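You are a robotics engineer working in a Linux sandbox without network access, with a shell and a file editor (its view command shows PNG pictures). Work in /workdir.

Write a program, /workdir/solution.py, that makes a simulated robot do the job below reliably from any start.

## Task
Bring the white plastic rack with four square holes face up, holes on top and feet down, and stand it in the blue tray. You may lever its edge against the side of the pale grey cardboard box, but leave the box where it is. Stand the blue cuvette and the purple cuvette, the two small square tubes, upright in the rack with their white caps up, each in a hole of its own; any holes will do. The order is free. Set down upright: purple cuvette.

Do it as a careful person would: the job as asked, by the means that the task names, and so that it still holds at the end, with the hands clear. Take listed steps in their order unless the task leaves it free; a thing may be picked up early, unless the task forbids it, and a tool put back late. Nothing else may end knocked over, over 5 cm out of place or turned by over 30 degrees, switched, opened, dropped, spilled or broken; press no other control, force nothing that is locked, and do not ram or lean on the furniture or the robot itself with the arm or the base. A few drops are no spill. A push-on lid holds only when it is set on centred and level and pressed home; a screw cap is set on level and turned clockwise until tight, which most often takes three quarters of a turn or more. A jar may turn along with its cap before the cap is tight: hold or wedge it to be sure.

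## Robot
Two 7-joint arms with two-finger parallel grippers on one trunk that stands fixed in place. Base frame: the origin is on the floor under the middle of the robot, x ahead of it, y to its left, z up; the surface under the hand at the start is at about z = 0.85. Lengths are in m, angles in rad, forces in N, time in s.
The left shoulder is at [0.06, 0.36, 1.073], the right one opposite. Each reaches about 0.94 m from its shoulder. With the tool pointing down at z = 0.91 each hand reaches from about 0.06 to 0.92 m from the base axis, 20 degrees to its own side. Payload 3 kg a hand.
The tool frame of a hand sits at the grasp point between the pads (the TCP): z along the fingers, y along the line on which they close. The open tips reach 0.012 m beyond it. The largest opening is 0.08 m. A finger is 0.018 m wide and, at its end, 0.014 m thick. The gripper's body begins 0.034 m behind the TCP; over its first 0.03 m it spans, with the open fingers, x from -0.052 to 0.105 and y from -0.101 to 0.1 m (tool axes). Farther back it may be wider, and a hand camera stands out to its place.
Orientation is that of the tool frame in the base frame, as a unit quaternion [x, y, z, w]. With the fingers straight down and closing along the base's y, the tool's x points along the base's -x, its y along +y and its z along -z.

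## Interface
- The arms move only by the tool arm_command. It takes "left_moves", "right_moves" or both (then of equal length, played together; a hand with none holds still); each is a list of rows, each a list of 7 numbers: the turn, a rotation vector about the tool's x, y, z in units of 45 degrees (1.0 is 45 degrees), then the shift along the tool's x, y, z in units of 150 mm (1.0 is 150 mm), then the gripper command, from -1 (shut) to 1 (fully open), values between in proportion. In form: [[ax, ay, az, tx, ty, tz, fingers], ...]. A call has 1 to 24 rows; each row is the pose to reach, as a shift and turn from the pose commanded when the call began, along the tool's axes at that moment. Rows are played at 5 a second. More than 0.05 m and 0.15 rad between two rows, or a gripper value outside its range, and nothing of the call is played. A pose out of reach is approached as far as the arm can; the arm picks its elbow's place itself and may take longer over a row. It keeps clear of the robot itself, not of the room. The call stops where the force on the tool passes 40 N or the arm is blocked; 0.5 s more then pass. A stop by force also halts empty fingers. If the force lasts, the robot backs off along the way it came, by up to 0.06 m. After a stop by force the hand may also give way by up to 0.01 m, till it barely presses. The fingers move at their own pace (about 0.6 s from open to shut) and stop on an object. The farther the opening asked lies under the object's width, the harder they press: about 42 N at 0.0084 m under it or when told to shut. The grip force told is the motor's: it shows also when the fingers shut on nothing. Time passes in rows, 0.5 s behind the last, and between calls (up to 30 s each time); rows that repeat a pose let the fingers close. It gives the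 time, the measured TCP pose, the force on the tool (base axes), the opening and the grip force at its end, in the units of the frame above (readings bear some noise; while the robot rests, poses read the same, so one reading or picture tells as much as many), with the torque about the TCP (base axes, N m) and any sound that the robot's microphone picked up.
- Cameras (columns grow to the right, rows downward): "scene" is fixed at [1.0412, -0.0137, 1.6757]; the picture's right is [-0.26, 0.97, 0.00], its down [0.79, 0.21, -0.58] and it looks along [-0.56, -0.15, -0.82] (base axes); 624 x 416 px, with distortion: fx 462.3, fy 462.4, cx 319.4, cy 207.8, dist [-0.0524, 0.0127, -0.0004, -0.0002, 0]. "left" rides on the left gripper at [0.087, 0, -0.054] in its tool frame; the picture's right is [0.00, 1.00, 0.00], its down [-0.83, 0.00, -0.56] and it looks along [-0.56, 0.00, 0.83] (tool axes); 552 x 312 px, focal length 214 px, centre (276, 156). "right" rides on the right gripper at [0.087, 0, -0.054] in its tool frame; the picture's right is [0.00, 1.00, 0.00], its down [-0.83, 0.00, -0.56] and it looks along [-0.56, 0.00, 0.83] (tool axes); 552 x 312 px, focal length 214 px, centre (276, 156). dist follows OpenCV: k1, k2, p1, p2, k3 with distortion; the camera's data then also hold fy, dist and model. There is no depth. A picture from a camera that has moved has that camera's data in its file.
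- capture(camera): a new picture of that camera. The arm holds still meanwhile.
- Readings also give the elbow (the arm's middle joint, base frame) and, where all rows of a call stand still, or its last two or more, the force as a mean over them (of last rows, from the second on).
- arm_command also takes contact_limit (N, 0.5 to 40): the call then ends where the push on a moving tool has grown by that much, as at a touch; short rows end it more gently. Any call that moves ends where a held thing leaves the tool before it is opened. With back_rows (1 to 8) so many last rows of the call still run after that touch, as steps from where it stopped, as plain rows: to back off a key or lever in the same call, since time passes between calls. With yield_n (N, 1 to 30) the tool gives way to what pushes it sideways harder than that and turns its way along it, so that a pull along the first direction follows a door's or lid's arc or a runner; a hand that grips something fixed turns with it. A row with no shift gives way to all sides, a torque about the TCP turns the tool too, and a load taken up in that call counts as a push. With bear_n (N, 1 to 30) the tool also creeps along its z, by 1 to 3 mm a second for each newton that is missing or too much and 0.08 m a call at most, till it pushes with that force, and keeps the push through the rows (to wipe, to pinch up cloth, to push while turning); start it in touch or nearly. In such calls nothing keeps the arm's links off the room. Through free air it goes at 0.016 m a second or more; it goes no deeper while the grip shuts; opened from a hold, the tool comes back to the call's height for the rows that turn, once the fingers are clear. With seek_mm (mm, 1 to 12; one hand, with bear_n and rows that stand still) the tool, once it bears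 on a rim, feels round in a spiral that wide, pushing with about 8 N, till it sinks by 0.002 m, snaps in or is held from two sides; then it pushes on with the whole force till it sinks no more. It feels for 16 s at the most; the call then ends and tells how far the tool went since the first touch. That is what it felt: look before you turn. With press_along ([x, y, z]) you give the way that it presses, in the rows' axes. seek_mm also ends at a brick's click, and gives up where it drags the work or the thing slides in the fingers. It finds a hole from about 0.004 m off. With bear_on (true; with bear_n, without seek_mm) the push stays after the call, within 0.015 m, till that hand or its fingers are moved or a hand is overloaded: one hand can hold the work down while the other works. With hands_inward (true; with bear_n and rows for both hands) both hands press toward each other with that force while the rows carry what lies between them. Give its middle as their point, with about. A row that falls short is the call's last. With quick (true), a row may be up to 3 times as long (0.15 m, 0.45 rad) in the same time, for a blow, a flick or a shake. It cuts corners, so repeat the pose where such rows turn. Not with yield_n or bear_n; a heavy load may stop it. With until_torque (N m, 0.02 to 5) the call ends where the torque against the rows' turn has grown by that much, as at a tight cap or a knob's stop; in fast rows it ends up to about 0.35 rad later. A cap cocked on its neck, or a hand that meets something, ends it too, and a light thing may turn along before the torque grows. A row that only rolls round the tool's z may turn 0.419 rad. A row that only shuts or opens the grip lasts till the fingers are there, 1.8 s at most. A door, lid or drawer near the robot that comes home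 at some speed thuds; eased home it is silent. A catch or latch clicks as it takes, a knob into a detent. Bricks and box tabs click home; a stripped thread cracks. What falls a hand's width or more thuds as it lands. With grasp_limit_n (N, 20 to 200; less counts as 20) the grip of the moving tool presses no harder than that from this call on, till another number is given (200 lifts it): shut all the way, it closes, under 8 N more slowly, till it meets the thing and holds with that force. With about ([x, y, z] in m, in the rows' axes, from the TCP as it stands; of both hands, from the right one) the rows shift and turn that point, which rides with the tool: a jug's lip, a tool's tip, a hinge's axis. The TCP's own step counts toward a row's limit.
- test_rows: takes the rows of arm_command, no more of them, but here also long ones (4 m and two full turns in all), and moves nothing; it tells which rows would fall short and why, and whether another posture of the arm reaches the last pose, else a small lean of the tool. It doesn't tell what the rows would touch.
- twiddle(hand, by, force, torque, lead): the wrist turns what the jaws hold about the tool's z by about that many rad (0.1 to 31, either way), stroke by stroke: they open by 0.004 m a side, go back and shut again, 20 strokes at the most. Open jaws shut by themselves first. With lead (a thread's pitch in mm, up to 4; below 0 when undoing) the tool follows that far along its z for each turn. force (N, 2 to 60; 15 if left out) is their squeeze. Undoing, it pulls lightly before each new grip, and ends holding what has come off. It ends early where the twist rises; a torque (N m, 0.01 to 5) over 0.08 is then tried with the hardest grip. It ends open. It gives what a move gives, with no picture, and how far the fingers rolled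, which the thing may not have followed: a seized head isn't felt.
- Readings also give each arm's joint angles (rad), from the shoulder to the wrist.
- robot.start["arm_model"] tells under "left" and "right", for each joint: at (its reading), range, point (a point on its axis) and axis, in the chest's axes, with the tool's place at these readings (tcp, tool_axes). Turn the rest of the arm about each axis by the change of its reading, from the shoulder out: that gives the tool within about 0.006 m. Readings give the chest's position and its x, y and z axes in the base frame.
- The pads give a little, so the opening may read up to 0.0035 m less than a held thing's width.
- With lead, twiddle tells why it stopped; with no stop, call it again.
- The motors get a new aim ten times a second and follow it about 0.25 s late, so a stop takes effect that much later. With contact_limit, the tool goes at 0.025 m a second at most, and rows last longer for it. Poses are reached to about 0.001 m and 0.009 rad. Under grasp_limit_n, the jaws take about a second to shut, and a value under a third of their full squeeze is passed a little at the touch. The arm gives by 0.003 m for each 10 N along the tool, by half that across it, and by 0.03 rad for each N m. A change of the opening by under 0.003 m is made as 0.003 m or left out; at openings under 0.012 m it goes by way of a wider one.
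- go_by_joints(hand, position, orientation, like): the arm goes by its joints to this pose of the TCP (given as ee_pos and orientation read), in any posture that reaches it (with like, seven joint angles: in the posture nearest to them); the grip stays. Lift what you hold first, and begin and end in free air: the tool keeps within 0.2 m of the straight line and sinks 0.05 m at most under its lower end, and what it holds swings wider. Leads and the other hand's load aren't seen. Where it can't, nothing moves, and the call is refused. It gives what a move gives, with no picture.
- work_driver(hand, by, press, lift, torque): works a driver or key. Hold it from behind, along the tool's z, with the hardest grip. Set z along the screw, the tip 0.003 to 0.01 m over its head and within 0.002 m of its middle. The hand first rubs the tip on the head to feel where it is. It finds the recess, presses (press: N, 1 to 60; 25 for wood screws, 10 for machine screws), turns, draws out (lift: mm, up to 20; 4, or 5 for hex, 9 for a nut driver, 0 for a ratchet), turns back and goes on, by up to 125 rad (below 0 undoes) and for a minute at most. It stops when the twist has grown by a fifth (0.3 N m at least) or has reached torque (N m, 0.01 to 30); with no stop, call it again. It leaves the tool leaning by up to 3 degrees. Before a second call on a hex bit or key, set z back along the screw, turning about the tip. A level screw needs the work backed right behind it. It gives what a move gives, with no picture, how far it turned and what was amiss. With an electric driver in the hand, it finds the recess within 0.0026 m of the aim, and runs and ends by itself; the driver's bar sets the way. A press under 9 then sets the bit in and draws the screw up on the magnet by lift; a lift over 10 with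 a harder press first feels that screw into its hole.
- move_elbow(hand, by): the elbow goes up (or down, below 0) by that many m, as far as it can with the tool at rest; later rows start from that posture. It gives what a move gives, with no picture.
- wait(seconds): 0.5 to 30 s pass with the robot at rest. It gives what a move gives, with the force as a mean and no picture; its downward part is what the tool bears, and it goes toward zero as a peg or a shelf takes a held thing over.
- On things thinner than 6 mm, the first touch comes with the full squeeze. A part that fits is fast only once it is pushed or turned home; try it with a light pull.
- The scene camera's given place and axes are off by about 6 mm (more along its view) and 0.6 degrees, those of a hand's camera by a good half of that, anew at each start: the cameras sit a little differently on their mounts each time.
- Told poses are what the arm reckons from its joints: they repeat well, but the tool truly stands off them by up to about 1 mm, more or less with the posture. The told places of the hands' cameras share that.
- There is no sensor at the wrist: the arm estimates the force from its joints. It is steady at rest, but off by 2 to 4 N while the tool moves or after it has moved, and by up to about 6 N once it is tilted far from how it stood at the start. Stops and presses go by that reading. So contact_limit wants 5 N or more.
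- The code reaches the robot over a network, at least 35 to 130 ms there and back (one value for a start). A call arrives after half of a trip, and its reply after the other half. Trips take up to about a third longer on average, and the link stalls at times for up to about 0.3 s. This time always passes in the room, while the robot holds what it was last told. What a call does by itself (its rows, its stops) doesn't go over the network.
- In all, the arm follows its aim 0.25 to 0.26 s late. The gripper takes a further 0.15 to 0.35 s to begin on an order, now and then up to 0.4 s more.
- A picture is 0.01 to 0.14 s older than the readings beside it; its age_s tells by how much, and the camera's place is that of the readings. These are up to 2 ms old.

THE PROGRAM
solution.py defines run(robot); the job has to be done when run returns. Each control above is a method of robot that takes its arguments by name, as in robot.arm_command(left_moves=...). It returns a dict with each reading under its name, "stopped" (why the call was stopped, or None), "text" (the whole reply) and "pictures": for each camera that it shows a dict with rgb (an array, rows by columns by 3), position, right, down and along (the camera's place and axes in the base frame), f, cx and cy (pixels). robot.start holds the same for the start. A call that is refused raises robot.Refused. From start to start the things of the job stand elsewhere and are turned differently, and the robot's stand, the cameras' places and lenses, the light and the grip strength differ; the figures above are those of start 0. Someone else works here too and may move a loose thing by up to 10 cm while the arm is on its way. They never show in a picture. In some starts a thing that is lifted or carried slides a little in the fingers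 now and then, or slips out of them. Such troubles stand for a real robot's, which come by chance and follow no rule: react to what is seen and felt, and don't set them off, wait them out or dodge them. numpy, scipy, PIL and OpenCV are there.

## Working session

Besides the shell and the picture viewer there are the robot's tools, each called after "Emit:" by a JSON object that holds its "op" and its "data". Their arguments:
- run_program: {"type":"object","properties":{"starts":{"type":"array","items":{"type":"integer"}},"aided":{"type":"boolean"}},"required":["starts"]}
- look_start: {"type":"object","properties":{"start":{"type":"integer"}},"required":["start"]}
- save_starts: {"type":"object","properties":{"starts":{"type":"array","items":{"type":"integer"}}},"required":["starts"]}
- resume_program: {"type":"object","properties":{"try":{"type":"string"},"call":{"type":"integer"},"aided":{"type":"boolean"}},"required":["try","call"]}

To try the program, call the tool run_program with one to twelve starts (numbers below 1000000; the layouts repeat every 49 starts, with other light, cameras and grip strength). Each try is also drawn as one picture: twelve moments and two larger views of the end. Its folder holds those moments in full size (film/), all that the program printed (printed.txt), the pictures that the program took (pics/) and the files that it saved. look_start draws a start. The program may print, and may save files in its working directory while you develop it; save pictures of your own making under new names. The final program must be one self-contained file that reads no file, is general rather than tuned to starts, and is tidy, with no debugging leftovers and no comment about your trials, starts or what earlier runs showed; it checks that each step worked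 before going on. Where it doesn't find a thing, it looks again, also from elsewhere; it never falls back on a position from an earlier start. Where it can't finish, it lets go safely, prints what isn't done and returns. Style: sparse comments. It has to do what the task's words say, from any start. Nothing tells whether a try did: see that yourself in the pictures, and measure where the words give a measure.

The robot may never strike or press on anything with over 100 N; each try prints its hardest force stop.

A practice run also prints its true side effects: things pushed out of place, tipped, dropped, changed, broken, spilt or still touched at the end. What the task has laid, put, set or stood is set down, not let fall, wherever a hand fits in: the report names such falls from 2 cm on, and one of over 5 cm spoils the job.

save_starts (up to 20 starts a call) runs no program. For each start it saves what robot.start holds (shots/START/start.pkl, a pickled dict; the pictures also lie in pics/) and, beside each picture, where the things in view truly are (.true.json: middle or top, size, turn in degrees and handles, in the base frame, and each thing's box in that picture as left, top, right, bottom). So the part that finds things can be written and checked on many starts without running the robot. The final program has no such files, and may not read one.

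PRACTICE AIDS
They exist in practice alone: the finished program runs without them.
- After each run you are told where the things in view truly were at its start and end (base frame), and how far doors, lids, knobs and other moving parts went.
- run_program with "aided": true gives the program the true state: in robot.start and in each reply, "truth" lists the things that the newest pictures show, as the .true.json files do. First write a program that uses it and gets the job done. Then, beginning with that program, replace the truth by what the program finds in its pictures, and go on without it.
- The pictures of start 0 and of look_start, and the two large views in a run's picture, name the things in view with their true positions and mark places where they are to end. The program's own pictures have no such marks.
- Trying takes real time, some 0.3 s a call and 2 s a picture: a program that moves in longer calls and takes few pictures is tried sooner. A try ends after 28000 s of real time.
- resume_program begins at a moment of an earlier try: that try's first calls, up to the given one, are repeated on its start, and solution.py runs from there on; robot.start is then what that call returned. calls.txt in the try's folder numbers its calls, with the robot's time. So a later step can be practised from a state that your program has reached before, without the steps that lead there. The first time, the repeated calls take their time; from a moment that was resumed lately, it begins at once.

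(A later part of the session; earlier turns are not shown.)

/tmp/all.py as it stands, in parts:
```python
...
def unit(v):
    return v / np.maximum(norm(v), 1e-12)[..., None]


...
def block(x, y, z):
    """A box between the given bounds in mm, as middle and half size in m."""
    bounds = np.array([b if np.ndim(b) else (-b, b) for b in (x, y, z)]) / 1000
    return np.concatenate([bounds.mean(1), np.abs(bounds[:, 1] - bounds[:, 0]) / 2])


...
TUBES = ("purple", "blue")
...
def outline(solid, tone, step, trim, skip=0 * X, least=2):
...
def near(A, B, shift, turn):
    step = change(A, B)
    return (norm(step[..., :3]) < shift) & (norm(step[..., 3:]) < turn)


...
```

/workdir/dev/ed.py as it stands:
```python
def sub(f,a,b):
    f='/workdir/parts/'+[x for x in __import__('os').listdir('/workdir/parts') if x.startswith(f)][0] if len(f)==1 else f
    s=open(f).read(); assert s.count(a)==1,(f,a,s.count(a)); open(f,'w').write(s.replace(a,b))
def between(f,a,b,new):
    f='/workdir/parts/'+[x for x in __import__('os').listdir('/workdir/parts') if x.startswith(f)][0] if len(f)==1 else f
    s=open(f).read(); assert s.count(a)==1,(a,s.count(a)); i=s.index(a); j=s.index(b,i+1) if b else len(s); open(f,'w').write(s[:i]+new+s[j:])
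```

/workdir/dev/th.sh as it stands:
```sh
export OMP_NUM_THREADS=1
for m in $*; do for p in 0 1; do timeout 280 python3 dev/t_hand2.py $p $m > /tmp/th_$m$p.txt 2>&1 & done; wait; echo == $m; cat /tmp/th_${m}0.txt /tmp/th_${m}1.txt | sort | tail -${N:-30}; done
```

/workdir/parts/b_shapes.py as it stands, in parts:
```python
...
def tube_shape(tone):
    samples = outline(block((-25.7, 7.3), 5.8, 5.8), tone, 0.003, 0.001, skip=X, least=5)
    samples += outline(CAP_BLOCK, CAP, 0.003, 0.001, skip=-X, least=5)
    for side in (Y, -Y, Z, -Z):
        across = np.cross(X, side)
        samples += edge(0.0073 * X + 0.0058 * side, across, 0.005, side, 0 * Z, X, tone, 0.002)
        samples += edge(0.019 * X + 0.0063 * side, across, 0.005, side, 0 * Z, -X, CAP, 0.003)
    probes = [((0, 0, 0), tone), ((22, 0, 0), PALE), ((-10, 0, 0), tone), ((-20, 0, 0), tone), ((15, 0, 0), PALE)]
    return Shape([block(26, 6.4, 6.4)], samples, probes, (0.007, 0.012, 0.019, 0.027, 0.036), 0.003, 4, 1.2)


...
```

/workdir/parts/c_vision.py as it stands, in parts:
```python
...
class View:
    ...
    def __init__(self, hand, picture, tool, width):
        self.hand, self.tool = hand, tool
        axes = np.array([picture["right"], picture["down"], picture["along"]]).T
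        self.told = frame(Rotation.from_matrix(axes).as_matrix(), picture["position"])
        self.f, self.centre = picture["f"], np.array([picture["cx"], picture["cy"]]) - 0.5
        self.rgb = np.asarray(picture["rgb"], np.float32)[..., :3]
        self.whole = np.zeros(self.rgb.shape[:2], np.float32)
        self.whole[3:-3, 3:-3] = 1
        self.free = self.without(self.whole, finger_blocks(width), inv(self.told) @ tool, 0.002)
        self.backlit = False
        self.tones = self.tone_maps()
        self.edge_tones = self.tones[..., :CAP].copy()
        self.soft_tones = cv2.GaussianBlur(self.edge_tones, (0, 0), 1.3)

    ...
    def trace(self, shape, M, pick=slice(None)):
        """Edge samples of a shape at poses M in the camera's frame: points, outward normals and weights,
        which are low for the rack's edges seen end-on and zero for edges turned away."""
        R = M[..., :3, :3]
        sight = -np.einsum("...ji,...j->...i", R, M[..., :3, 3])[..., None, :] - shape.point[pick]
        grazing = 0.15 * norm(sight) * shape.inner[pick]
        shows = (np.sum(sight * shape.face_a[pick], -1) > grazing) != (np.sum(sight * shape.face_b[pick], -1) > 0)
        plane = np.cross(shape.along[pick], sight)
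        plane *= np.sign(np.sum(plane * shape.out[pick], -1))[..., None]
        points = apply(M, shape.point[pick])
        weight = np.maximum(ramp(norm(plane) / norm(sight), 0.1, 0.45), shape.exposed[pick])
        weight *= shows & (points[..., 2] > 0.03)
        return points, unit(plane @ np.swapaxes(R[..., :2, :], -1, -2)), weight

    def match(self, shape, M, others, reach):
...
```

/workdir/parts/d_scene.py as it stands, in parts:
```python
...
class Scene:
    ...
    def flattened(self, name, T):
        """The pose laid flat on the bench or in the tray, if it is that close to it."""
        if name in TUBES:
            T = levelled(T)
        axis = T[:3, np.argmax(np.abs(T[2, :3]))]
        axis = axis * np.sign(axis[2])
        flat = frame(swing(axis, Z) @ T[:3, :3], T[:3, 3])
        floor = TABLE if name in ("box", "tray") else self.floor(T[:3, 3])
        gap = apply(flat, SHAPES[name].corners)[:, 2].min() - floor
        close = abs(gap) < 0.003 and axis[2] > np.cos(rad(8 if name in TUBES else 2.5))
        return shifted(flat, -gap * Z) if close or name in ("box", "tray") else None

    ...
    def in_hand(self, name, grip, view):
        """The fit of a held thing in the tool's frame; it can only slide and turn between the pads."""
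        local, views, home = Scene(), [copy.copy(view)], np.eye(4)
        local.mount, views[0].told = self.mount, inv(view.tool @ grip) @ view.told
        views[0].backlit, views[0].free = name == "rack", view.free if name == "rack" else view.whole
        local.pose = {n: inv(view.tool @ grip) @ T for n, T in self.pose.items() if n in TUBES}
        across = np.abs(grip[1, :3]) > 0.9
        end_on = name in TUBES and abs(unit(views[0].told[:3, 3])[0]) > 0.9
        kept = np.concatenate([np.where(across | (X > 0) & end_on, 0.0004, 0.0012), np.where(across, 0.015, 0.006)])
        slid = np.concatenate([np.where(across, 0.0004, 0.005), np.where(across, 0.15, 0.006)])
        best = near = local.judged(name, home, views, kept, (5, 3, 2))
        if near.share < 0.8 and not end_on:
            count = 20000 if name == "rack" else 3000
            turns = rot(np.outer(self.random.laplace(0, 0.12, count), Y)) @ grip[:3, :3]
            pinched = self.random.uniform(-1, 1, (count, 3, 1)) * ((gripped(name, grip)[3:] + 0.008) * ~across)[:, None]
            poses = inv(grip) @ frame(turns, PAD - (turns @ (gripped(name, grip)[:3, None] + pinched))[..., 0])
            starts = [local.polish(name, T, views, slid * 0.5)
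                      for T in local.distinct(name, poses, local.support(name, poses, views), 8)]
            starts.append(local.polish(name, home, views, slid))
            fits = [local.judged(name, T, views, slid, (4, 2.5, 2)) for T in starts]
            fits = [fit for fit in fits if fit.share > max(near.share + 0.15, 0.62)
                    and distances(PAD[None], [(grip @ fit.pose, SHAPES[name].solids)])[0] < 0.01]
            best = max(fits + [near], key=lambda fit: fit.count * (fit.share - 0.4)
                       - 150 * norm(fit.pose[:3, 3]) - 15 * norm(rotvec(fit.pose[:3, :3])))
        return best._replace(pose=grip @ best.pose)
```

View /tmp/a.png

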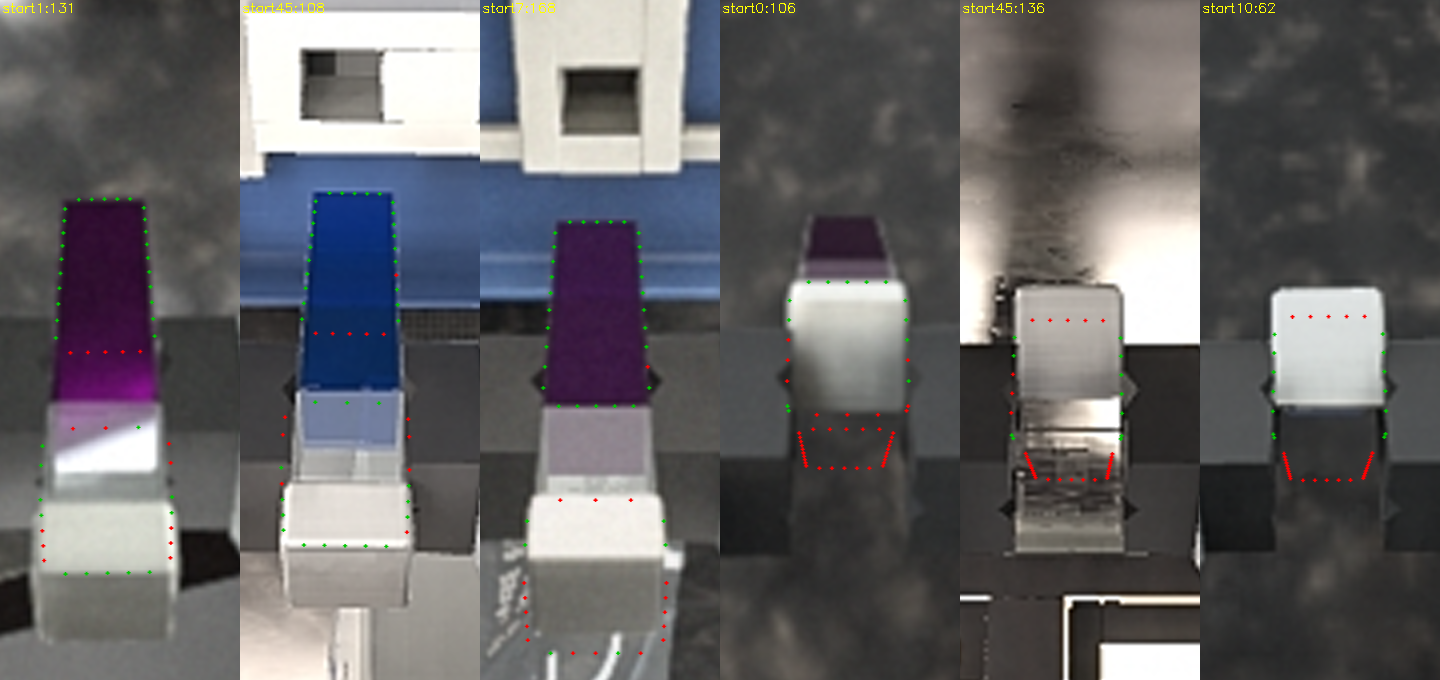

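```bash
cd /workdir; cat > /tmp/e4.py <<'E'
exec(open('dev/ed.py').read())
sub('c','''        self.backlit = False
''','''        self.backlit, self.stress = False, 0
''')
sub('c','''        weight *= shows & (points[..., 2] > 0.03)
        return points, unit(plane @ np.swapaxes(R[..., :2, :], -1, -2)), weight
''','''        normal = unit(plane @ np.swapaxes(R[..., :2, :], -1, -2))
        return points, normal, weight * (shows & (points[..., 2] > 0.03)) * (1 + self.stress * normal[..., 1] ** 2)
''')
sub('d','''        views[0].backlit, views[0].free = name == "rack", view.free if name == "rack" else view.whole
''','''        if name in TUBES:
            views[0].free, views[0].stress = view.whole, 2
        else:
            views[0].backlit = True
''')
sub('d','''        if near.share < 0.8 and not end_on:
            count = 20000 if name == "rack" else 3000
''','''        if near.share < 0.8:
            count = 20000
''')
sub('b','''outline(block((-25.7, 7.3), 5.8, 5.8)''','''outline(block((-25.7, 7.3), 5.75, 5.75)''')
E
python3 /tmp/e4.py; N=2 sh dev/th.sh real slid;  cat /tmp/th_real?.txt | sort | grep -v "#[3-9]" | cut -c1-120; cat /tmp/th_slid?.txt | sort | grep -v "#[3-9]" | cut -c1-120
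```

```text
== real
N 345 bad 52 pos [ 1.1  5.6 11.8] tilt [ 0.7  4.7 13.5] 111s
N 372 bad 73 pos [ 1.2  6.5 11.8] tilt [ 0.7  9.6 19.9] 133s
== slid
N 109 bad 11 pos [1.2 2.9 5.1] tilt [ 0.9  2.8 10.3] 65s
N 113 bad 18 pos [1.2 2.9 8.6] tilt [0.7 5.  8.2] 69s
011_start11 103 blue #2 [ 1.7 -0.4  4.1] tilt 12/1 [ 0.8 -0.  -0.6] [-14.8  -0.1  22.7]
011_start11 128 blue #2 [-1.6  0.4  0.5] tilt 0/6 [-0.4  0.  -0.9] [ 1.8  0.  14.3]
011_start2 101 purple #1 [0.3 0.8 3.3] tilt 9/3 [ 0.8 -0.  -0.6] [-17.2   0.   23.4]
011_start2 105 purple #2 [-0.3  0.9  3.9] tilt 10/3 [ 0.8 -0.  -0.6] [-17.3   0.2  24. ]
011_start2 96 purple #0 [-8.2 -0.3 -7.6] tilt 86/89 [ 0.9 -0.  -0.5] [-23.9  -0.3  10.3]
011_start38 188 purple #0 [ 1.6 -0.3 10.7] tilt 69/89 [ 0.8  0.  -0.7] [-16.5   0.   26.4]
011_start38 234 purple #0 [9.7 0.3 1.6] tilt 72/89 [ 0.8  0.  -0.6] [-8.8 -0.6 17.1]
011_start38 238 purple #1 [1.9 1.3 9. ] tilt 18/2 [ 0.8  0.  -0.6] [-16.4   0.1  24.1]
011_start38 240 purple #2 [2.2 0.6 8.5] tilt 18/2 [ 0.8  0.  -0.6] [-16.5   0.2  24. ]
015_start32 238 purple #0 [0.1 0.3 9.3] tilt 73/89 [ 0.8 -0.  -0.6] [-17.5   0.2  24.9]
015_start32 242 purple #1 [ 0.4  0.4 10.1] tilt 17/1 [ 0.8 -0.  -0.6] [-16.9  -0.4  25.8]
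015_start32 246 purple #2 [ 4.9  0.3 -2.4] tilt 1/0 [ 0.9 -0.  -0.4] [-26.5   0.1  18.3]
015_start32 370 purple #0 [-12.7  -0.2  -2. ] tilt 83/89 [ 0.8  0.  -0.5] [-28.5  -0.3  16. ]
015_start32 374 purple #1 [-8.5 -0.1  6.4] tilt 2/1 [ 0.9  0.  -0.4] [-23.5  -0.6  24.6]
015_start32 378 purple #2 [-8.1 -0.6  6.7] tilt 2/1 [ 0.9  0.  -0.4] [-23.4  -0.3  24.7]
015_start32 391 purple #0 [-3.1 -0.4  0.3] tilt 0/11 [ 0.2  0.  -1. ] [-3.1 -0.4 13. ]
015_start32 396 purple #1 [-2.8 -0.2  0.3] tilt 0/10 [ 0.2 -0.  -1. ] [-3.  -0.4 13.2]
015_start32 90 blue #1 [-5.8 -0.5  5.1] tilt 2/4 [ 0.9 -0.  -0.5] [-22.3  -0.4  25.1]
015_start32 94 blue #2 [-5.2 -0.4  5.4] tilt 2/4 [ 0.9 -0.  -0.5] [-22.3  -0.4  25.1]
015_start38 96 purple #1 [-3.2  0.4  3.1] tilt 3/4 [ 0.9 -0.  -0.5] [-18.5   0.1  23.8]
016_start12 388 purple #0 [ 0.8  1.1 11.7] tilt 113/89 [-0.7 -0.   0.7] [-7.8 -0.2 24.5]
016_start12 391 purple #1 [ 1.1 -0.8 11.8] tilt 113/89 [-0.7 -0.   0.7] [-7.9  0.  24.3]
016_start12 395 purple #2 [ 0.7 -0.8 11. ] tilt 113/90 [-0.7  0.   0.7] [-8.3 -0.7 23.8]
016_start12 409 purple #0 [-6.6  0.5 -5.2] tilt 80/89 [ 0.9 -0.  -0.5] [-26.    0.   11.5]
016_start26 182 purple #0 [  5.6  -0.5 -17.8] tilt 85/90 [ 0.9  0.  -0.5] [-10.    0.1  -0.6]
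016_start34 458 purple #0 [  3.3  -0.6 -17.2] tilt 89/89 [ 0.9 -0.  -0.4] [-14.6   0.1   1.3]
016_start34 461 purple #1 [-5.8  0.1  3.7] tilt 1/1 [ 0.9 -0.  -0.4] [-23.2   1.1  22.2]
016_start34 465 purple #2 [ 0.2 -0.3  4.7] tilt 11/1 [ 0.8 -0.  -0.6] [-17.5   0.3  23.9]
016_start34 568 blue #0 [ 4.2 -1.   0.7] tilt 79/89 [ 0.8  0.  -0.6] [-9.3 -0.6 17.5]
016_start34 571 blue #1 [ 4.3 -0.5  1.2] tilt 10/1 [ 0.8  0.  -0.6] [-9.  -0.2 18. ]
016_start34 573 blue #2 [ 4.  -1.2  1.4] tilt 10/1 [ 0.8  0.  -0.6] [-9.1 -0.5 17.9]
016_start40 118 purple #1 [ 3.2 -0.   6.2] tilt 13/0 [ 0.8 -0.  -0.6] [-14.5  -0.5  22.3]
016_start40 122 purple #2 [ 3.8 -0.1  5.4] tilt 13/0 [ 0.8 -0.  -0.6] [-14.4  -0.2  22.5]
016_start43 147 purple #2 [1.6 0.1 2.3] tilt 9/1 [ 0.8 -0.  -0.6] [-11.8  -0.4  19.4]
016_start45 163 purple #0 [ 0.3 -0.3 -0.1] tilt 0/5 [-0.  0. -1.] [-0.1 -0.  12.4]
016_start45 64 blue #1 [-0.1  0.8  5.5] tilt 11/4 [ 0.8 -0.  -0.6] [-16.3   0.4  24.6]
016_start45 68 blue #2 [-0.6  1.   5. ] tilt 11/4 [ 0.8 -0.  -0.6] [-16.4   0.1  24.4]
021_start0 103 purple #0 [-4.8 -0.4  2.6] tilt 85/85 [ 0.9  0.  -0.5] [-20.1  -0.4  21.8]
021_start0 106 purple #1 [-3.2 -0.4  2.5] tilt 33/33 [ 0.5  0.  -0.8] [-13.1  -0.3  34.2]
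021_start0 110 purple #2 [-3.7 -0.1  2.5] tilt 33/33 [ 0.5  0.  -0.8] [-12.8  -0.4  34.4]
021_start0 203 purple #0 [-11.9  -0.1  -3.3] tilt 82/89 [ 0.9 -0.  -0.5] [-29.5  -0.7  12.8]
021_start0 208 purple #1 [ 2.  -0.6  8.4] tilt 18/1 [ 0.8 -0.  -0.6] [-15.5  -0.2  23.7]
021_start0 212 purple #2 [2.2 0.3 8.2] tilt 18/1 [ 0.8  0.  -0.6] [-15.3   0.2  24.1]
021_start0 55 blue #1 [-3.4 -0.2  1.6] tilt 1/0 [ 0.9 -0.  -0.4] [-19.9   0.   19.3]
021_start1 131 purple #0 [-4.5 -0.4  6.4] tilt 8/1 [ 0.1  0.  -1. ] [-3.2 -0.9 13.8]
021_start1 136 purple #1 [-4.2 -0.2  7. ] tilt 1/6 [ 0.1  0.  -1. ] [-3.  -0.8 13.7]
021_start1 138 purple #2 [-2.7 -0.3  6.5] tilt 1/7 [ 0.1  0.  -1. ] [-1.9 -0.7 13.3]
021_start10 118 purple #0 [-7.8  0.6 -8.7] tilt 86/89 [ 0.9  0.  -0.5] [-22.5   0.1   9.5]
021_start10 123 purple #1 [1.9 0.4 3.7] tilt 10/3 [ 0.8  0.  -0.6] [-13.5   0.1  22.9]
021_start10 126 purple #2 [1.3 0.8 3. ] tilt 10/3 [ 0.8  0.  -0.6] [-13.6   0.5  22.7]
021_start10 54 blue #0 [ 2.8 -0.4  0.6] tilt 77/82 [ 0.8 -0.  -0.6] [-9.5 -0.3 22.3]
021_start10 62 blue #1 [ 3.5 -0.1  0.2] tilt 13/8 [ 0.8 -0.  -0.6] [-9.2 -0.1 22.7]
021_start10 66 blue #2 [3.  0.5 0.4] tilt 14/9 [ 0.8 -0.  -0.6] [-9.4 -0.3 22.6]
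021_start12 114 blue #0 [ 0.6  1.5 11. ] tilt 69/89 [ 0.8 -0.  -0.6] [-18.7   0.2  25.1]
021_start12 118 blue #1 [ 1.  -0.5 12.2] tilt 21/2 [ 0.8  0.  -0.6] [-18.2   0.4  25.9]
021_start12 122 blue #2 [ 0.2  0.4 12.4] tilt 20/1 [ 0.8  0.  -0.6] [-18.4   0.4  25.8]
021_start12 144 blue #2 [-3.7  0.4  0.6] tilt 0/2 [-0.  0. -1.] [-1.  -0.1  9.4]
021_start12 174 purple #1 [ 1.9 -1.8  4.2] tilt 11/1 [ 0.8 -0.  -0.6] [-14.6  -0.2  23.3]
021_start12 178 purple #2 [ 1.9 -1.7  3.7] tilt 11/1 [ 0.8 -0.  -0.6] [-14.3   0.2  23.8]
021_start12 77 blue #0 [ 8.5 -1.8 -8.3] tilt 16/31 [-0.3  0.  -1. ] [-6.3 -0.4  1.1]
021_start12 80 blue #1 [ 8.3 -2.1 -7.6] tilt 29/43 [-0.3  0.  -1. ] [-6.7 -0.1  1.5]
021_start12 82 blue #2 [ 9.3 -1.7 -8.2] tilt 29/44 [-0.3  0.  -1. ] [-5.9 -0.1  1.7]
021_start3 137 purple #1 [ 2.9 -0.3  5. ] tilt 10/2 [ 0.8  0.  -0.6] [-11.9  -1.1  20.4]
021_start3 140 purple #2 [ 2.5 -0.8  4.3] tilt 11/1 [ 0.8  0.  -0.6] [-12.   -0.5  20.2]
021_start34 137 purple #0 [-17.6   0.2  -2.7] tilt 87/89 [ 0.9 -0.  -0.5] [-32.   -0.1  15.2]
021_start34 142 purple #1 [0.7 0.4 4.8] tilt 10/1 [ 0.8 -0.  -0.6] [-13.6  -0.   22.7]
021_start34 144 purple #2 [0.7 0.4 4.8] tilt 11/1 [ 0.8 -0.  -0.6] [-13.5   0.1  22.8]
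021_start45 136 purple #0 [-15.2   0.6 -13.3] tilt 84/76 [ 0.9 -0.  -0.5] [-27.5  -0.1  13.2]
021_start45 244 purple #0 [4.  0.3 6.7] tilt 70/89 [ 0.8 -0.  -0.6] [-14.2   0.2  21. ]
021_start45 334 purple #0 [ 2.9 -0.3 -2.6] tilt 91/89 [-1. -0.  0.] [ 7.8 -0.   5. ]
021_start45 80 blue #0 [-12.7  -1.   -3.5] tilt 81/89 [ 0.9  0.  -0.5] [-31.1  -0.4  12.1]
021_start45 86 blue #1 [-5.5  0.1  4.3] tilt 1/2 [ 0.9 -0.  -0.3] [-23.9   0.3  20. ]
021_start45 90 blue #2 [-5.6 -0.1  4.9] tilt 2/2 [ 0.9 -0.  -0.3] [-23.7   0.4  20.6]
021_start5 161 purple #0 [-0.2 -0.7  5.5] tilt 80/89 [ 0.8 -0.  -0.6] [-15.7  -0.5  23.7]
021_start5 164 purple #1 [ 0.3 -1.2  5.5] tilt 10/1 [ 0.8 -0.  -0.6] [-15.2  -0.9  24.4]
021_start5 168 purple #2 [ 0.1 -0.7  5.5] tilt 10/1 [ 0.8 -0.  -0.6] [-15.4  -1.   24.2]
021_start8 140 purple #1 [1.9 0.2 1.5] tilt 10/3 [ 0.8 -0.  -0.6] [-13.8   0.1  21.9]
021_start8 144 purple #2 [1.3 0.5 2.8] tilt 11/3 [ 0.8 -0.  -0.6] [-13.8   0.1  22. ]
021_start8 78 blue #0 [-12.5  -0.7  -0.6] tilt 78/89 [ 0.8  0.  -0.5] [-30.5  -0.5  15.5]
021_start8 82 blue #1 [-3.5  0.2  0.6] tilt 1/0 [ 0.9 -0.  -0.3] [-20.5  -0.4  17.7]
021_start81 118 purple #1 [ 1.3 -1.6  6.5] tilt 11/1 [ 0.8 -0.  -0.6] [-14.7  -0.6  24.4]
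021_start81 122 purple #2 [ 1.7 -1.1  6.6] tilt 11/1 [ 0.8 -0.  -0.6] [-15.   -0.8  24. ]
023_start0 133 purple #0 [-8.9  0.4 -5.6] tilt 81/89 [ 0.8  0.  -0.6] [-24.2  -0.3  13. ]
023_start0 138 purple #1 [ 2.9 -0.6  4.3] tilt 12/0 [ 0.8  0.  -0.6] [-12.2   0.1  22.5]
023_start0 140 purple #2 [2.2 0.2 4.6] tilt 12/1 [ 0.8  0.  -0.6] [-12.2   0.   22.7]
023_start12 136 purple #1 [ 2.8 -1.6  3.4] tilt 11/0 [ 0.8 -0.  -0.6] [-12.7  -0.2  21. ]
023_start12 140 purple #2 [ 3.2 -1.9  3.7] tilt 12/1 [ 0.8 -0.  -0.6] [-12.7  -0.3  21. ]
023_start3 109 purple #0 [-6.9  0.  -8.1] tilt 85/89 [ 0.9  0.  -0.5] [-22.4   0.4   9.7]
023_start3 114 purple #1 [ 2.1 -0.5  4.6] tilt 11/0 [ 0.8  0.  -0.6] [-13.7  -0.5  22.8]
023_start3 118 purple #2 [ 1.9 -0.4  4.5] tilt 11/0 [ 0.8  0.  -0.6] [-13.8  -0.5  22.8]
023_start34 117 blue #0 [-11.9  -0.2 -25.9] tilt 116/89 [ 1.  -0.   0.2] [-29.8  -0.5 -11.7]
023_start34 178 purple #0 [-14.5  -0.1  -3.5] tilt 84/89 [ 0.9 -0.  -0.5] [-29.1  -0.1  14.2]
023_start34 182 purple #1 [-5.7  0.   3.3] tilt 1/1 [ 0.9  0.  -0.4] [-19.6  -0.1  20.4]
023_start34 184 purple #2 [-5.6  0.   3.5] tilt 1/1 [ 0.9  0.  -0.4] [-19.5  -0.   20.6]
023_start38 140 blue #0 [  6.5   2.2 -16.3] tilt 83/89 [ 0.9  0.  -0.5] [-13.1   0.4   3.3]
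023_start38 147 blue #1 [-4.6 -0.1  3.3] tilt 2/4 [ 0.9  0.  -0.4] [-23.   -0.3  23.8]
023_start38 151 blue #2 [-4.3  0.3  3.6] tilt 2/4 [ 0.9  0.  -0.4] [-23.1  -0.2  23.7]
023_start41 150 blue #0 [-8.9  1.3 -8.2] tilt 87/89 [ 0.9  0.  -0.5] [-23.6   0.1  12.2]
023_start41 156 blue #1 [2.3 0.4 3.4] tilt 10/2 [ 0.8  0.  -0.6] [-13.6  -0.6  25.1]
023_start41 160 blue #2 [2.5 0.7 3.2] tilt 9/2 [ 0.8  0.  -0.6] [-13.4  -0.4  25.3]
023_start41 83 purple #0 [-13.1  -0.4 -11.7] tilt 81/86 [ 0.9  0.  -0.4] [-29.4   0.2   4.1]
023_start41 90 purple #1 [0.6 0.9 8.4] tilt 23/7 [ 0.8  0.  -0.6] [-16.1  -0.5  25.8]
023_start41 94 purple #2 [1.1 0.9 8.9] tilt 23/7 [ 0.8  0.  -0.6] [-16.   -0.2  26. ]
N 345 bad 52 pos [ 1.1  5.6 11.8] tilt [ 0.7  4.7 13.5] 111s
N 372 bad 73 pos [ 1.2  6.5 11.8] tilt [ 0.7  9.6 19.9] 133s
015_start21 108 purple #0 [ 0.8 -0.3 -0.3] tilt 95/89 [-0.8 -0.  -0.6] [10.7 -0.2 23.3]
015_start21 131 purple #0 [0.9 0.  0.1] tilt 95/90 [-0.8  0.  -0.6] [10.9 -0.1 23.6]
015_start21 135 purple #1 [-0.6 -1.   0.8] tilt 5/1 [-0.8 -0.  -0.6] [10.3 -0.7 24.6]
015_start22 142 purple #0 [ 2.2  0.  -1.5] tilt 95/89 [-0.8  0.  -0.6] [11.8  0.2 20.6]
015_start22 162 purple #0 [ 2.  -0.3 -1.7] tilt 95/89 [-0.8  0.  -0.6] [11.3  0.3 21.4]
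015_start22 92 blue #0 [ 6.1 -0.2 -0.7] tilt 15/0 [ 0.3 -0.  -1. ] [ 6.5 -0.3 13.4]
015_start25 131 purple #0 [ 0.  -0.1 -1.1] tilt 93/89 [-0.7 -0.  -0.7] [10.2  1.  23.2]
015_start25 151 purple #0 [-8.5 -0.2  9.7] tilt 25/1 [-0.4 -0.  -0.9] [-9.2  0.2 22.6]
015_start32 391 purple #0 [-5.2 -0.3  1.4] tilt 1/11 [ 0.2 -0.  -1. ] [-5.3 -0.3 14.1]
015_start38 173 blue #0 [ 2.5 -0.4 -1.4] tilt 96/89 [-0.8 -0.  -0.6] [11.9 -0.2 21.8]
015_start38 176 blue #1 [ 1.  -0.8 -1. ] tilt 6/1 [-0.8 -0.  -0.6] [10.6  0.1 22.9]
015_start4 114 purple #0 [0.  0.3 0.1] tilt 95/89 [-0.8  0.  -0.6] [10.   0.2 24.1]
015_start9 105 purple #0 [-0.4  0.5 -0.4] tilt 95/89 [-0.8  0.  -0.6] [10.4  0.3 23.6]
016_start12 141 purple #0 [6.2 2.3 1.4] tilt 15/1 [ 0.3 -0.  -1. ] [ 3.2  0.6 15.1]
016_start12 144 purple #1 [5.5 2.2 1.2] tilt 15/1 [ 0.3 -0.  -1. ] [ 3.4  1.3 15. ]
016_start29 71 blue #0 [ 4.6  0.3 -4.8] tilt 4/2 [ 0.1  0.  -1. ] [ 4.2 -0.1  8.6]
016_start34 106 blue #0 [-5.7 -0.4 11.1] tilt 7/4 [ 0.1 -0.  -1. ] [-2.7  0.  24.4]
016_start34 109 blue #1 [-5.6 -0.3 11.7] tilt 10/18 [ 0.1 -0.  -1. ] [-2.7  0.  24.4]
021_start0 71 blue #0 [-3.5 -0.8  1.6] tilt 4/0 [-0.1  0.  -1. ] [-1.8 -0.6 10.3]
021_start1 131 purple #0 [-5.  -0.4  6.7] tilt 7/1 [ 0.1  0.  -1. ] [-3.8 -0.9 14.1]
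021_start1 136 purple #1 [-4.7 -0.2  7.3] tilt 1/6 [ 0.1  0.  -1. ] [-3.5 -0.8 14. ]
021_start12 77 blue #0 [ 4.9 -1.9 -5.6] tilt 22/31 [-0.4  0.  -0.9] [-9.9 -0.4  3.9]
021_start12 80 blue #1 [ 4.6 -2.  -4.8] tilt 35/43 [-0.4  0.  -0.9] [-10.4  -0.    4.3]
021_start34 106 blue #0 [-6.5 -0.2  8.6] tilt 25/0 [-0.4 -0.  -0.9] [-5.5 -0.7 17.4]
021_start81 158 purple #0 [-3.7 -1.3  1.5] tilt 2/1 [ 0.2  0.  -1. ] [-6.2 -0.7 22.9]
023_start26 119 blue #0 [-0.3  0.   4.1] tilt 11/1 [ 0.2  0.  -1. ] [ 0.3  0.3 12.3]
023_start3 76 blue #0 [-3.1  0.   2.3] tilt 3/0 [-0. -0. -1.] [-3.1 -0.2 11.7]
023_start3 79 blue #1 [-3.   0.2  2.4] tilt 3/0 [-0.1 -0.  -1. ] [-2.7 -0.6 11.5]
023_start34 198 purple #0 [0.8 0.3 3.8] tilt 10/0 [ 0.2 -0.  -1. ] [ 0.4  0.2 12.6]
N 109 bad 11 pos [1.2 2.9 5.1] tilt [ 0.9  2.8 10.3] 65s
N 113 bad 18 pos [1.2 2.9 8.6] tilt [0.7 5.  8.2] 69s
```

```bash
cd /workdir; ls; wc -l parts/*.py; cat parts/d_scene.py
```

```text
__pycache__
dev
parts
pics
runs
shots
solution.py
start0
  126 parts/a_geo.py
  121 parts/b_shapes.py
  137 parts/c_vision.py
  301 parts/d_scene.py
  112 parts/e_arm.py
  234 parts/f_hands.py
  619 parts/g_job.py
 1650 total


Fit = namedtuple("Fit", "pose share count")


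def spread(shift, turn, flat=False):
    """Standard deviations of a pose; a flat thing keeps its height and its lean."""
    return np.array([shift, shift, 0.0003 if flat else shift, 0.003 if flat else turn, 0.003 if flat else turn, turn])


def directions(count):
    k = np.arange(count) + 0.5
    height, around = 1 - 2 * k / count, k * np.pi * (3 - 5 ** 0.5)
    return np.column_stack([around, np.arcsin(height)])


def levelled(T):
    """A lying cuvette's pose, rolled so that two of its sides are upright."""
    if abs(T[2, 0]) > 0.94:
        return T
    side = unit(np.cross(Z, T[:3, 0]))
    return frame(np.column_stack([T[:3, 0], side, np.cross(T[:3, 0], side)]), T[:3, 3])


class Scene:
    """Where the things lie, and how the hands' cameras sit on their mounts."""

    def __init__(self):
        self.pose = {}
        self.mount = {"left": np.eye(4), "right": np.eye(4)}
        self.random = np.random.default_rng(0)

    def camera(self, view):
        return view.told @ self.mount[view.hand]

    def floor(self, point):
        if "tray" in self.pose and (np.abs(apply(inv(self.pose["tray"]), point[None])[0, :2]) < (0.106, 0.066)).all():
            return TRAY_FLOOR
        return TABLE

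    def flattened(self, name, T):
        """The pose laid flat on the bench or in the tray, if it is that close to it."""
        if name in TUBES:
            T = levelled(T)
        axis = T[:3, np.argmax(np.abs(T[2, :3]))]
        axis = axis * np.sign(axis[2])
        flat = frame(swing(axis, Z) @ T[:3, :3], T[:3, 3])
        floor = TABLE if name in ("box", "tray") else self.floor(T[:3, 3])
        gap = apply(flat, SHAPES[name].corners)[:, 2].min() - floor
        close = abs(gap) < 0.003 and axis[2] > np.cos(rad(8 if name in TUBES else 2.5))
        return shifted(flat, -gap * Z) if close or name in ("box", "tray") else None

    def is_flat(self, name, T):
        flat = self.flattened(name, T)
        return flat is not None and norm(change(T, flat)[3:]) < 0.02 and abs(T[2, 3] - flat[2, 3]) < 0.0015

    def hole_under(self, T):
        """The number of the hole in which a cuvette at this pose stands cap up, or None."""
        if "rack" not in self.pose:
            return None
        T = inv(self.pose["rack"]) @ T
        off = np.abs(T[:3, 3] - TUBE_END * T[:3, 0] - (SEATS[:, :3, 3] - TUBE_END * Z)).max(1)
        return int(off.argmin()) if off.min() < 0.006 and T[2, 0] > np.cos(rad(16)) else None

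    def matches(self, name, poses, view, camera, reach):
        back = inv(camera)
        others = [(SHAPES[n], back @ T) for n, T in {**self.pose, **poses}.items() if n != name]
        return view.match(SHAPES[name], back @ poses[name], others, reach)

    def adjust(self, views, poses, spreads, reaches, calibrate=False):
        """Fits poses, and if asked the camera's mount, to the edges in the views."""
        names, hand = list(poses), views[0].hand
        mount = self.mount[hand]
        sigma = np.concatenate([spreads[n] for n in names] + [spread(0.003, 0.006) if calibrate else spread(1e-5, 1e-5)]
                               + [spread(0.0004, 0.001) if len(views) > 1 else spread(1e-5, 1e-5)] * len(views))
        state = np.zeros((len(sigma) // 6, 6))
        if calibrate:
            state[len(names)], mount = change(np.eye(4), mount), np.eye(4)

        def current():
            return ({n: nudged(poses[n], state[i]) for i, n in enumerate(names)},
                    [v.told @ nudged(mount, state[len(names)] + own) for v, own in zip(views, state[len(names) + 1:])])

        for reach in reaches:
            now, cameras = current()
            found = [(k, i, self.matches(n, now, v, cameras[k], reach))
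                     for k, v in enumerate(views) for i, n in enumerate(names)]
            for _ in range(3):
                now, cameras = current()
                normal, pull = np.diag(sigma ** -2.0), state.ravel() / sigma ** 2
                for k, i, matched in found:
                    shape, T, camera = SHAPES[names[i]], now[names[i]], cameras[k]
                    miss, points, slope = views[k].misses(shape, inv(camera) @ T, matched)
                    outer = slope @ camera[:3, :3].T
                    J = np.zeros((len(miss),) + state.shape)
                    J[:, i] = np.hstack([outer, np.cross(apply(camera, points) - T[:3, 3], outer)])
                    J[:, len(names)] = J[:, len(names) + 1 + k] = -np.hstack([slope, np.cross(points, slope)])
                    J = J.reshape(len(miss), len(sigma))
                    weight = matched.strength / (1 + (miss / (0.3 * reach)) ** 2) ** 2 / (0.5 * shape.noise) ** 2
                    normal += J.T @ (J * weight[:, None])
                    pull += J.T @ (miss * weight)
                state -= np.linalg.solve(normal, pull).reshape(state.shape)
        if calibrate:
            self.mount[hand] = nudged(mount, state[len(names)])
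        return current()[0]

    def fit(self, name, T, views, sigma, reaches=(5, 3, 2)):
        return self.adjust(views, {name: T}, {name: sigma}, reaches)[name]

    def quality(self, name, T, views):
        """The share of a thing's visible edges that the views bear out, and how many samples are visible."""
        shape, good, count = SHAPES[name], 0.0, 0
        for view in views:
            camera = self.camera(view)
            matched = self.matches(name, {name: T}, view, camera, 2.5)
            miss, points, _ = view.misses(shape, inv(camera) @ T, matched)
            miss = np.abs(miss) / shape.noise * np.minimum(points[:, 2] / 0.11, 1)
            good += matched.weight @ (ramp(matched.strength, 0, 0.5) * (1 - ramp(miss, 0.7, 1.5)))
            count += matched.weight.sum()
        return good / (count + 3), count

    def likeness(self, views, masks, points, tone):
        total, count = 0.15, 0.3
        for view, mask in zip(views, masks):
            seen = apply(inv(self.camera(view)), points)
            at = view.nearest(view.pixels(seen))
            usable = mask[at] * (seen[..., 2] > 0.03)
            total, count = total + view.tones[at + (tone,)] * usable, count + usable
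        return total / count

    def masks(self, views, names):
        masks = [view.free for view in views]
        for name in names:
            if name in self.pose:
                masks = [v.without(m, SHAPES[name].solids, inv(self.camera(v)) @ self.pose[name], 0.002)
                         for v, m in zip(views, masks)]
        return masks

    def tint(self, name, T, views):
        """How plainly the views show a cuvette's colour above the rack; one half where they cannot tell."""
        masks = [view.without(mask, CAP_BLOCK[None], inv(self.camera(view)) @ T, 0.001)
                 for view, mask in zip(views, self.masks(views, set(TUBES) - {name}))]
        liquid = apply(T, np.outer([-0.006, -0.003, 0, 0.003], X))
        return self.likeness(views, masks, liquid, SHAPES[name].probes[0][1]).mean()

    def rough_poses(self, name, views):
        """Poses at which the views show the thing's tones."""
        shape = SHAPES[name]
        masks = self.masks(views, [] if name == "box" else ["box", "rack"] if name == "tray" else ["box"])
        axes = np.arange(0.28, 1.02, shape.grid), np.arange(-0.62, 0.26, shape.grid), TABLE + np.array(shape.levels)
        grid = np.stack(np.meshgrid(*axes), -1).reshape(-1, 3)
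        anchor, tone = shape.probes[0]
        like = self.likeness(views, masks, grid, tone)
        if name == "rack":
            around = [self.likeness(views, masks, grid + 0.04 * d, DARK) for d in (X, -X, Y, -Y)]
            like = like * ramp(np.mean(around, 0), 0.1, 0.4)
        order = np.argsort(-like)[:1500]
        grid = grid[order[like[order] > 0.56]]
        angles = np.column_stack([rad(np.arange(0, 360, 6)), np.zeros(60)])
        if shape.rolls:
            angles = np.vstack([angles, directions(700 if name == "rack" else 260)])
        turns = Rotation.from_euler("ZY", angles).as_matrix()
        if name == "rack":
            turns = turns[turns[:, 2, 0] > -0.06]
        scores = sum(self.likeness(views, masks, grid[:, None] + turns @ (point - anchor), tone)
                     for point, tone in shape.probes)
        lowest = grid[:, None, 2] + np.minimum(turns[:, 2] @ (shape.probes[1][0] - anchor), -0.022 * turns[:, 2, 0])
        if name in TUBES:
            scores = scores * (lowest > TABLE + 0.002)
        i, j = np.unravel_index(np.argsort(-scores, None)[:700], scores.shape)
        poses = frame(turns[j], grid[i] - turns[j] @ anchor)
        period = np.pi / 2 if name in TUBES else 2 * np.pi
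        rolls = frame(rot(np.outer(np.arange(max(shape.rolls, 1)) * period / max(shape.rolls, 1), X)))
        return (poses[:, None] @ rolls).reshape(-1, 4, 4)

    def support(self, name, poses, views):
        shape = SHAPES[name]
        pick = self.random.permutation(len(shape.point))[:150] if len(poses) > 3000 else slice(None)
        sums = [np.concatenate([view.edge_support(shape, inv(self.camera(view)) @ part, pick)
                                for part in np.array_split(poses, len(poses) // 1000 + 1)], 1) for view in views]
        total, count = np.sum(sums, 0)
        return total / (count + 12 * len(views))

    def distinct(self, name, poses, scores, count):
        kept, shape = [], SHAPES[name]
        for T in poses[np.argsort(-scores)[:600]]:
            if not any(norm(T[:3, 3] - U[:3, 3]) < 0.12 * shape.size and abs(T[:3, 0] @ U[:3, 0]) > 0.985
                       and T[:3, 2] @ U[:3, 2] > 0.85 for U in kept):
                kept.append(T)
            if len(kept) == count:
                break
        return np.array(kept)

    def judged(self, name, T, views, sigma, reaches):
        T = self.fit(name, T, views, sigma, reaches)
        return Fit(T, *self.quality(name, T, views))

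    def settle(self, name, T, views):
        """The best fit near a rough pose; flat on its ground or seated in a hole if the views allow it."""
        shape = SHAPES[name]
        free = self.judged(name, T, views, spread(0.006, 0.006 / shape.size, not shape.rolls), (5, 3, 2, 2))
        holes = {self.hole_under(T), self.hole_under(free.pose)} - {None} if name in TUBES else ()
        resting = [self.judged(name, self.pose["rack"] @ SEATS[hole], views, spread(0.0008, 0.04), (3, 2))
                   for hole in holes]
        flat = self.flattened(name, free.pose)
        if flat is not None:
            resting.append(self.judged(name, flat, views, spread(0.004, 0.1, True), (3, 2)))
        best = max(resting, key=lambda fit: fit.share, default=free)
        best = best if best.share > free.share - (0.12 if name in TUBES else 0.06) else free
        if name in TUBES and self.hole_under(best.pose) is not None:
            # From above, an empty hole has the outline of a cap; only the colour tells them apart.
            tint = self.tint(name, best.pose, views)
            return best._replace(share=0) if tint < 0.25 else best._replace(count=0) if tint < 0.52 else best
        return best

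    def candidates(self, name, views):
        shape = SHAPES[name]
        poses = self.rough_poses(name, views)
        if not len(poses):
            return []
        poses = self.distinct(name, poses, self.support(name, poses, views), 12)
        for scale in (0.004, 0.003, 0.002, 0.001):
            scale *= 0.6 if name in TUBES else 1
            sigma = spread(scale, scale / shape.size) * (1 if shape.rolls else np.array([1, 1, 0, 0, 0, 1]))
            steps = self.random.normal(size=(len(poses), 40, 6)) * sigma
            steps[:, 0] = 0
            tried = nudged(np.repeat(poses, 40, 0), steps.reshape(-1, 6))
            scores = self.support(name, tried, views).reshape(-1, 40)
            poses = tried.reshape(-1, 40, 4, 4)[np.arange(len(poses)), scores.argmax(1)]
        return list(self.distinct(name, poses, scores.max(1), 4))

    def seek(self, name, views):
        """Searches the whole bench for a thing: the best fit, or None."""
        poses = self.candidates(name, views)
        if name == "rack":
            poses += [T @ frame(rot(np.pi * X)) for T in poses[:2]]
        if name in TUBES and "rack" in self.pose and self.pose["rack"][2, 2] > 0.9:
            poses += list(self.pose["rack"] @ SEATS)
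        fits = [self.settle(name, T, views) for T in poses]
        return max(fits, key=lambda fit: fit.share * fit.count / (fit.count + 10 * len(views)), default=None)

    def calibrate(self, views, trust=False):
        """Fits the camera's mount, and unless they are trusted the things' places too, to views of a still scene."""
        spreads = {n: spread(0.0007, 0.003) if trust else spread(0.005, 0.1, self.is_flat(n, T))
                   for n, T in self.pose.items()}
        poses = self.adjust(views, self.pose, spreads, (7, 5, 3, 2, 2), calibrate=True)
        if not trust:
            self.pose = poses

    def polish(self, name, T, views, sigma):
        """Climbs to the best supported pose nearby by random trials."""
        poses = T[None]
        for scale in (1, 0.6, 0.3, 0.15):
            steps = self.random.normal(size=(480, 6)) * sigma * scale
            steps[:len(poses)] = 0
            tried = nudged(np.resize(poses, (480, 4, 4)), steps)
            poses = tried[np.argsort(-self.support(name, tried, views))[:8]]
        return poses[0]

    def refit(self, name, view):
        """The fit of a thing to one more view; the rack is also tried a hole farther on."""
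        T, shape = self.pose[name], SHAPES[name]
        flat = self.is_flat(name, T)
        sigma = spread(0.003, 0.003 / shape.size, True) if flat else spread(0.0015, 0.03)
        best = near = self.judged(name, T, [view], sigma, (4 * shape.noise, 2.5 * shape.noise, 2))
        if near.share < 0.75 and near.count > 15:
            for along in (0, 0.034, -0.034) if name == "rack" else (0,):
                start = self.polish(name, near.pose @ frame(p=along * X), [view], sigma * (2 if flat else 1))
                far = self.judged(name, start, [view], sigma, (3, 2))
                if far.share > best.share + 0.1 and far.count > 0.7 * near.count:
                    best = far
        return best

    def in_hand(self, name, grip, view):
        """The fit of a held thing in the tool's frame; it can only slide and turn between the pads."""
        local, views, home = Scene(), [copy.copy(view)], np.eye(4)
        local.mount, views[0].told = self.mount, inv(view.tool @ grip) @ view.told
        if name in TUBES:
            views[0].free, views[0].stress = view.whole, 2
        else:
            views[0].backlit = True
        local.pose = {n: inv(view.tool @ grip) @ T for n, T in self.pose.items() if n in TUBES}
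        across = np.abs(grip[1, :3]) > 0.9
        end_on = name in TUBES and abs(unit(views[0].told[:3, 3])[0]) > 0.9
        kept = np.concatenate([np.where(across | (X > 0) & end_on, 0.0004, 0.0012), np.where(across, 0.015, 0.006)])
        slid = np.concatenate([np.where(across, 0.0004, 0.005), np.where(across, 0.15, 0.006)])
        best = near = local.judged(name, home, views, kept, (5, 3, 2))
        if near.share < 0.8:
            count = 20000
            turns = rot(np.outer(self.random.laplace(0, 0.12, count), Y)) @ grip[:3, :3]
            pinched = self.random.uniform(-1, 1, (count, 3, 1)) * ((gripped(name, grip)[3:] + 0.008) * ~across)[:, None]
            poses = inv(grip) @ frame(turns, PAD - (turns @ (gripped(name, grip)[:3, None] + pinched))[..., 0])
            starts = [local.polish(name, T, views, slid * 0.5)
                      for T in local.distinct(name, poses, local.support(name, poses, views), 8)]
            starts.append(local.polish(name, home, views, slid))
            fits = [local.judged(name, T, views, slid, (4, 2.5, 2)) for T in starts]
            fits = [fit for fit in fits if fit.share > max(near.share + 0.15, 0.62)
                    and distances(PAD[None], [(grip @ fit.pose, SHAPES[name].solids)])[0] < 0.01]
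            best = max(fits + [near], key=lambda fit: fit.count * (fit.share - 0.4)
                       - 150 * norm(fit.pose[:3, 3]) - 15 * norm(rotvec(fit.pose[:3, :3])))
        return best._replace(pose=grip @ best.pose)
```

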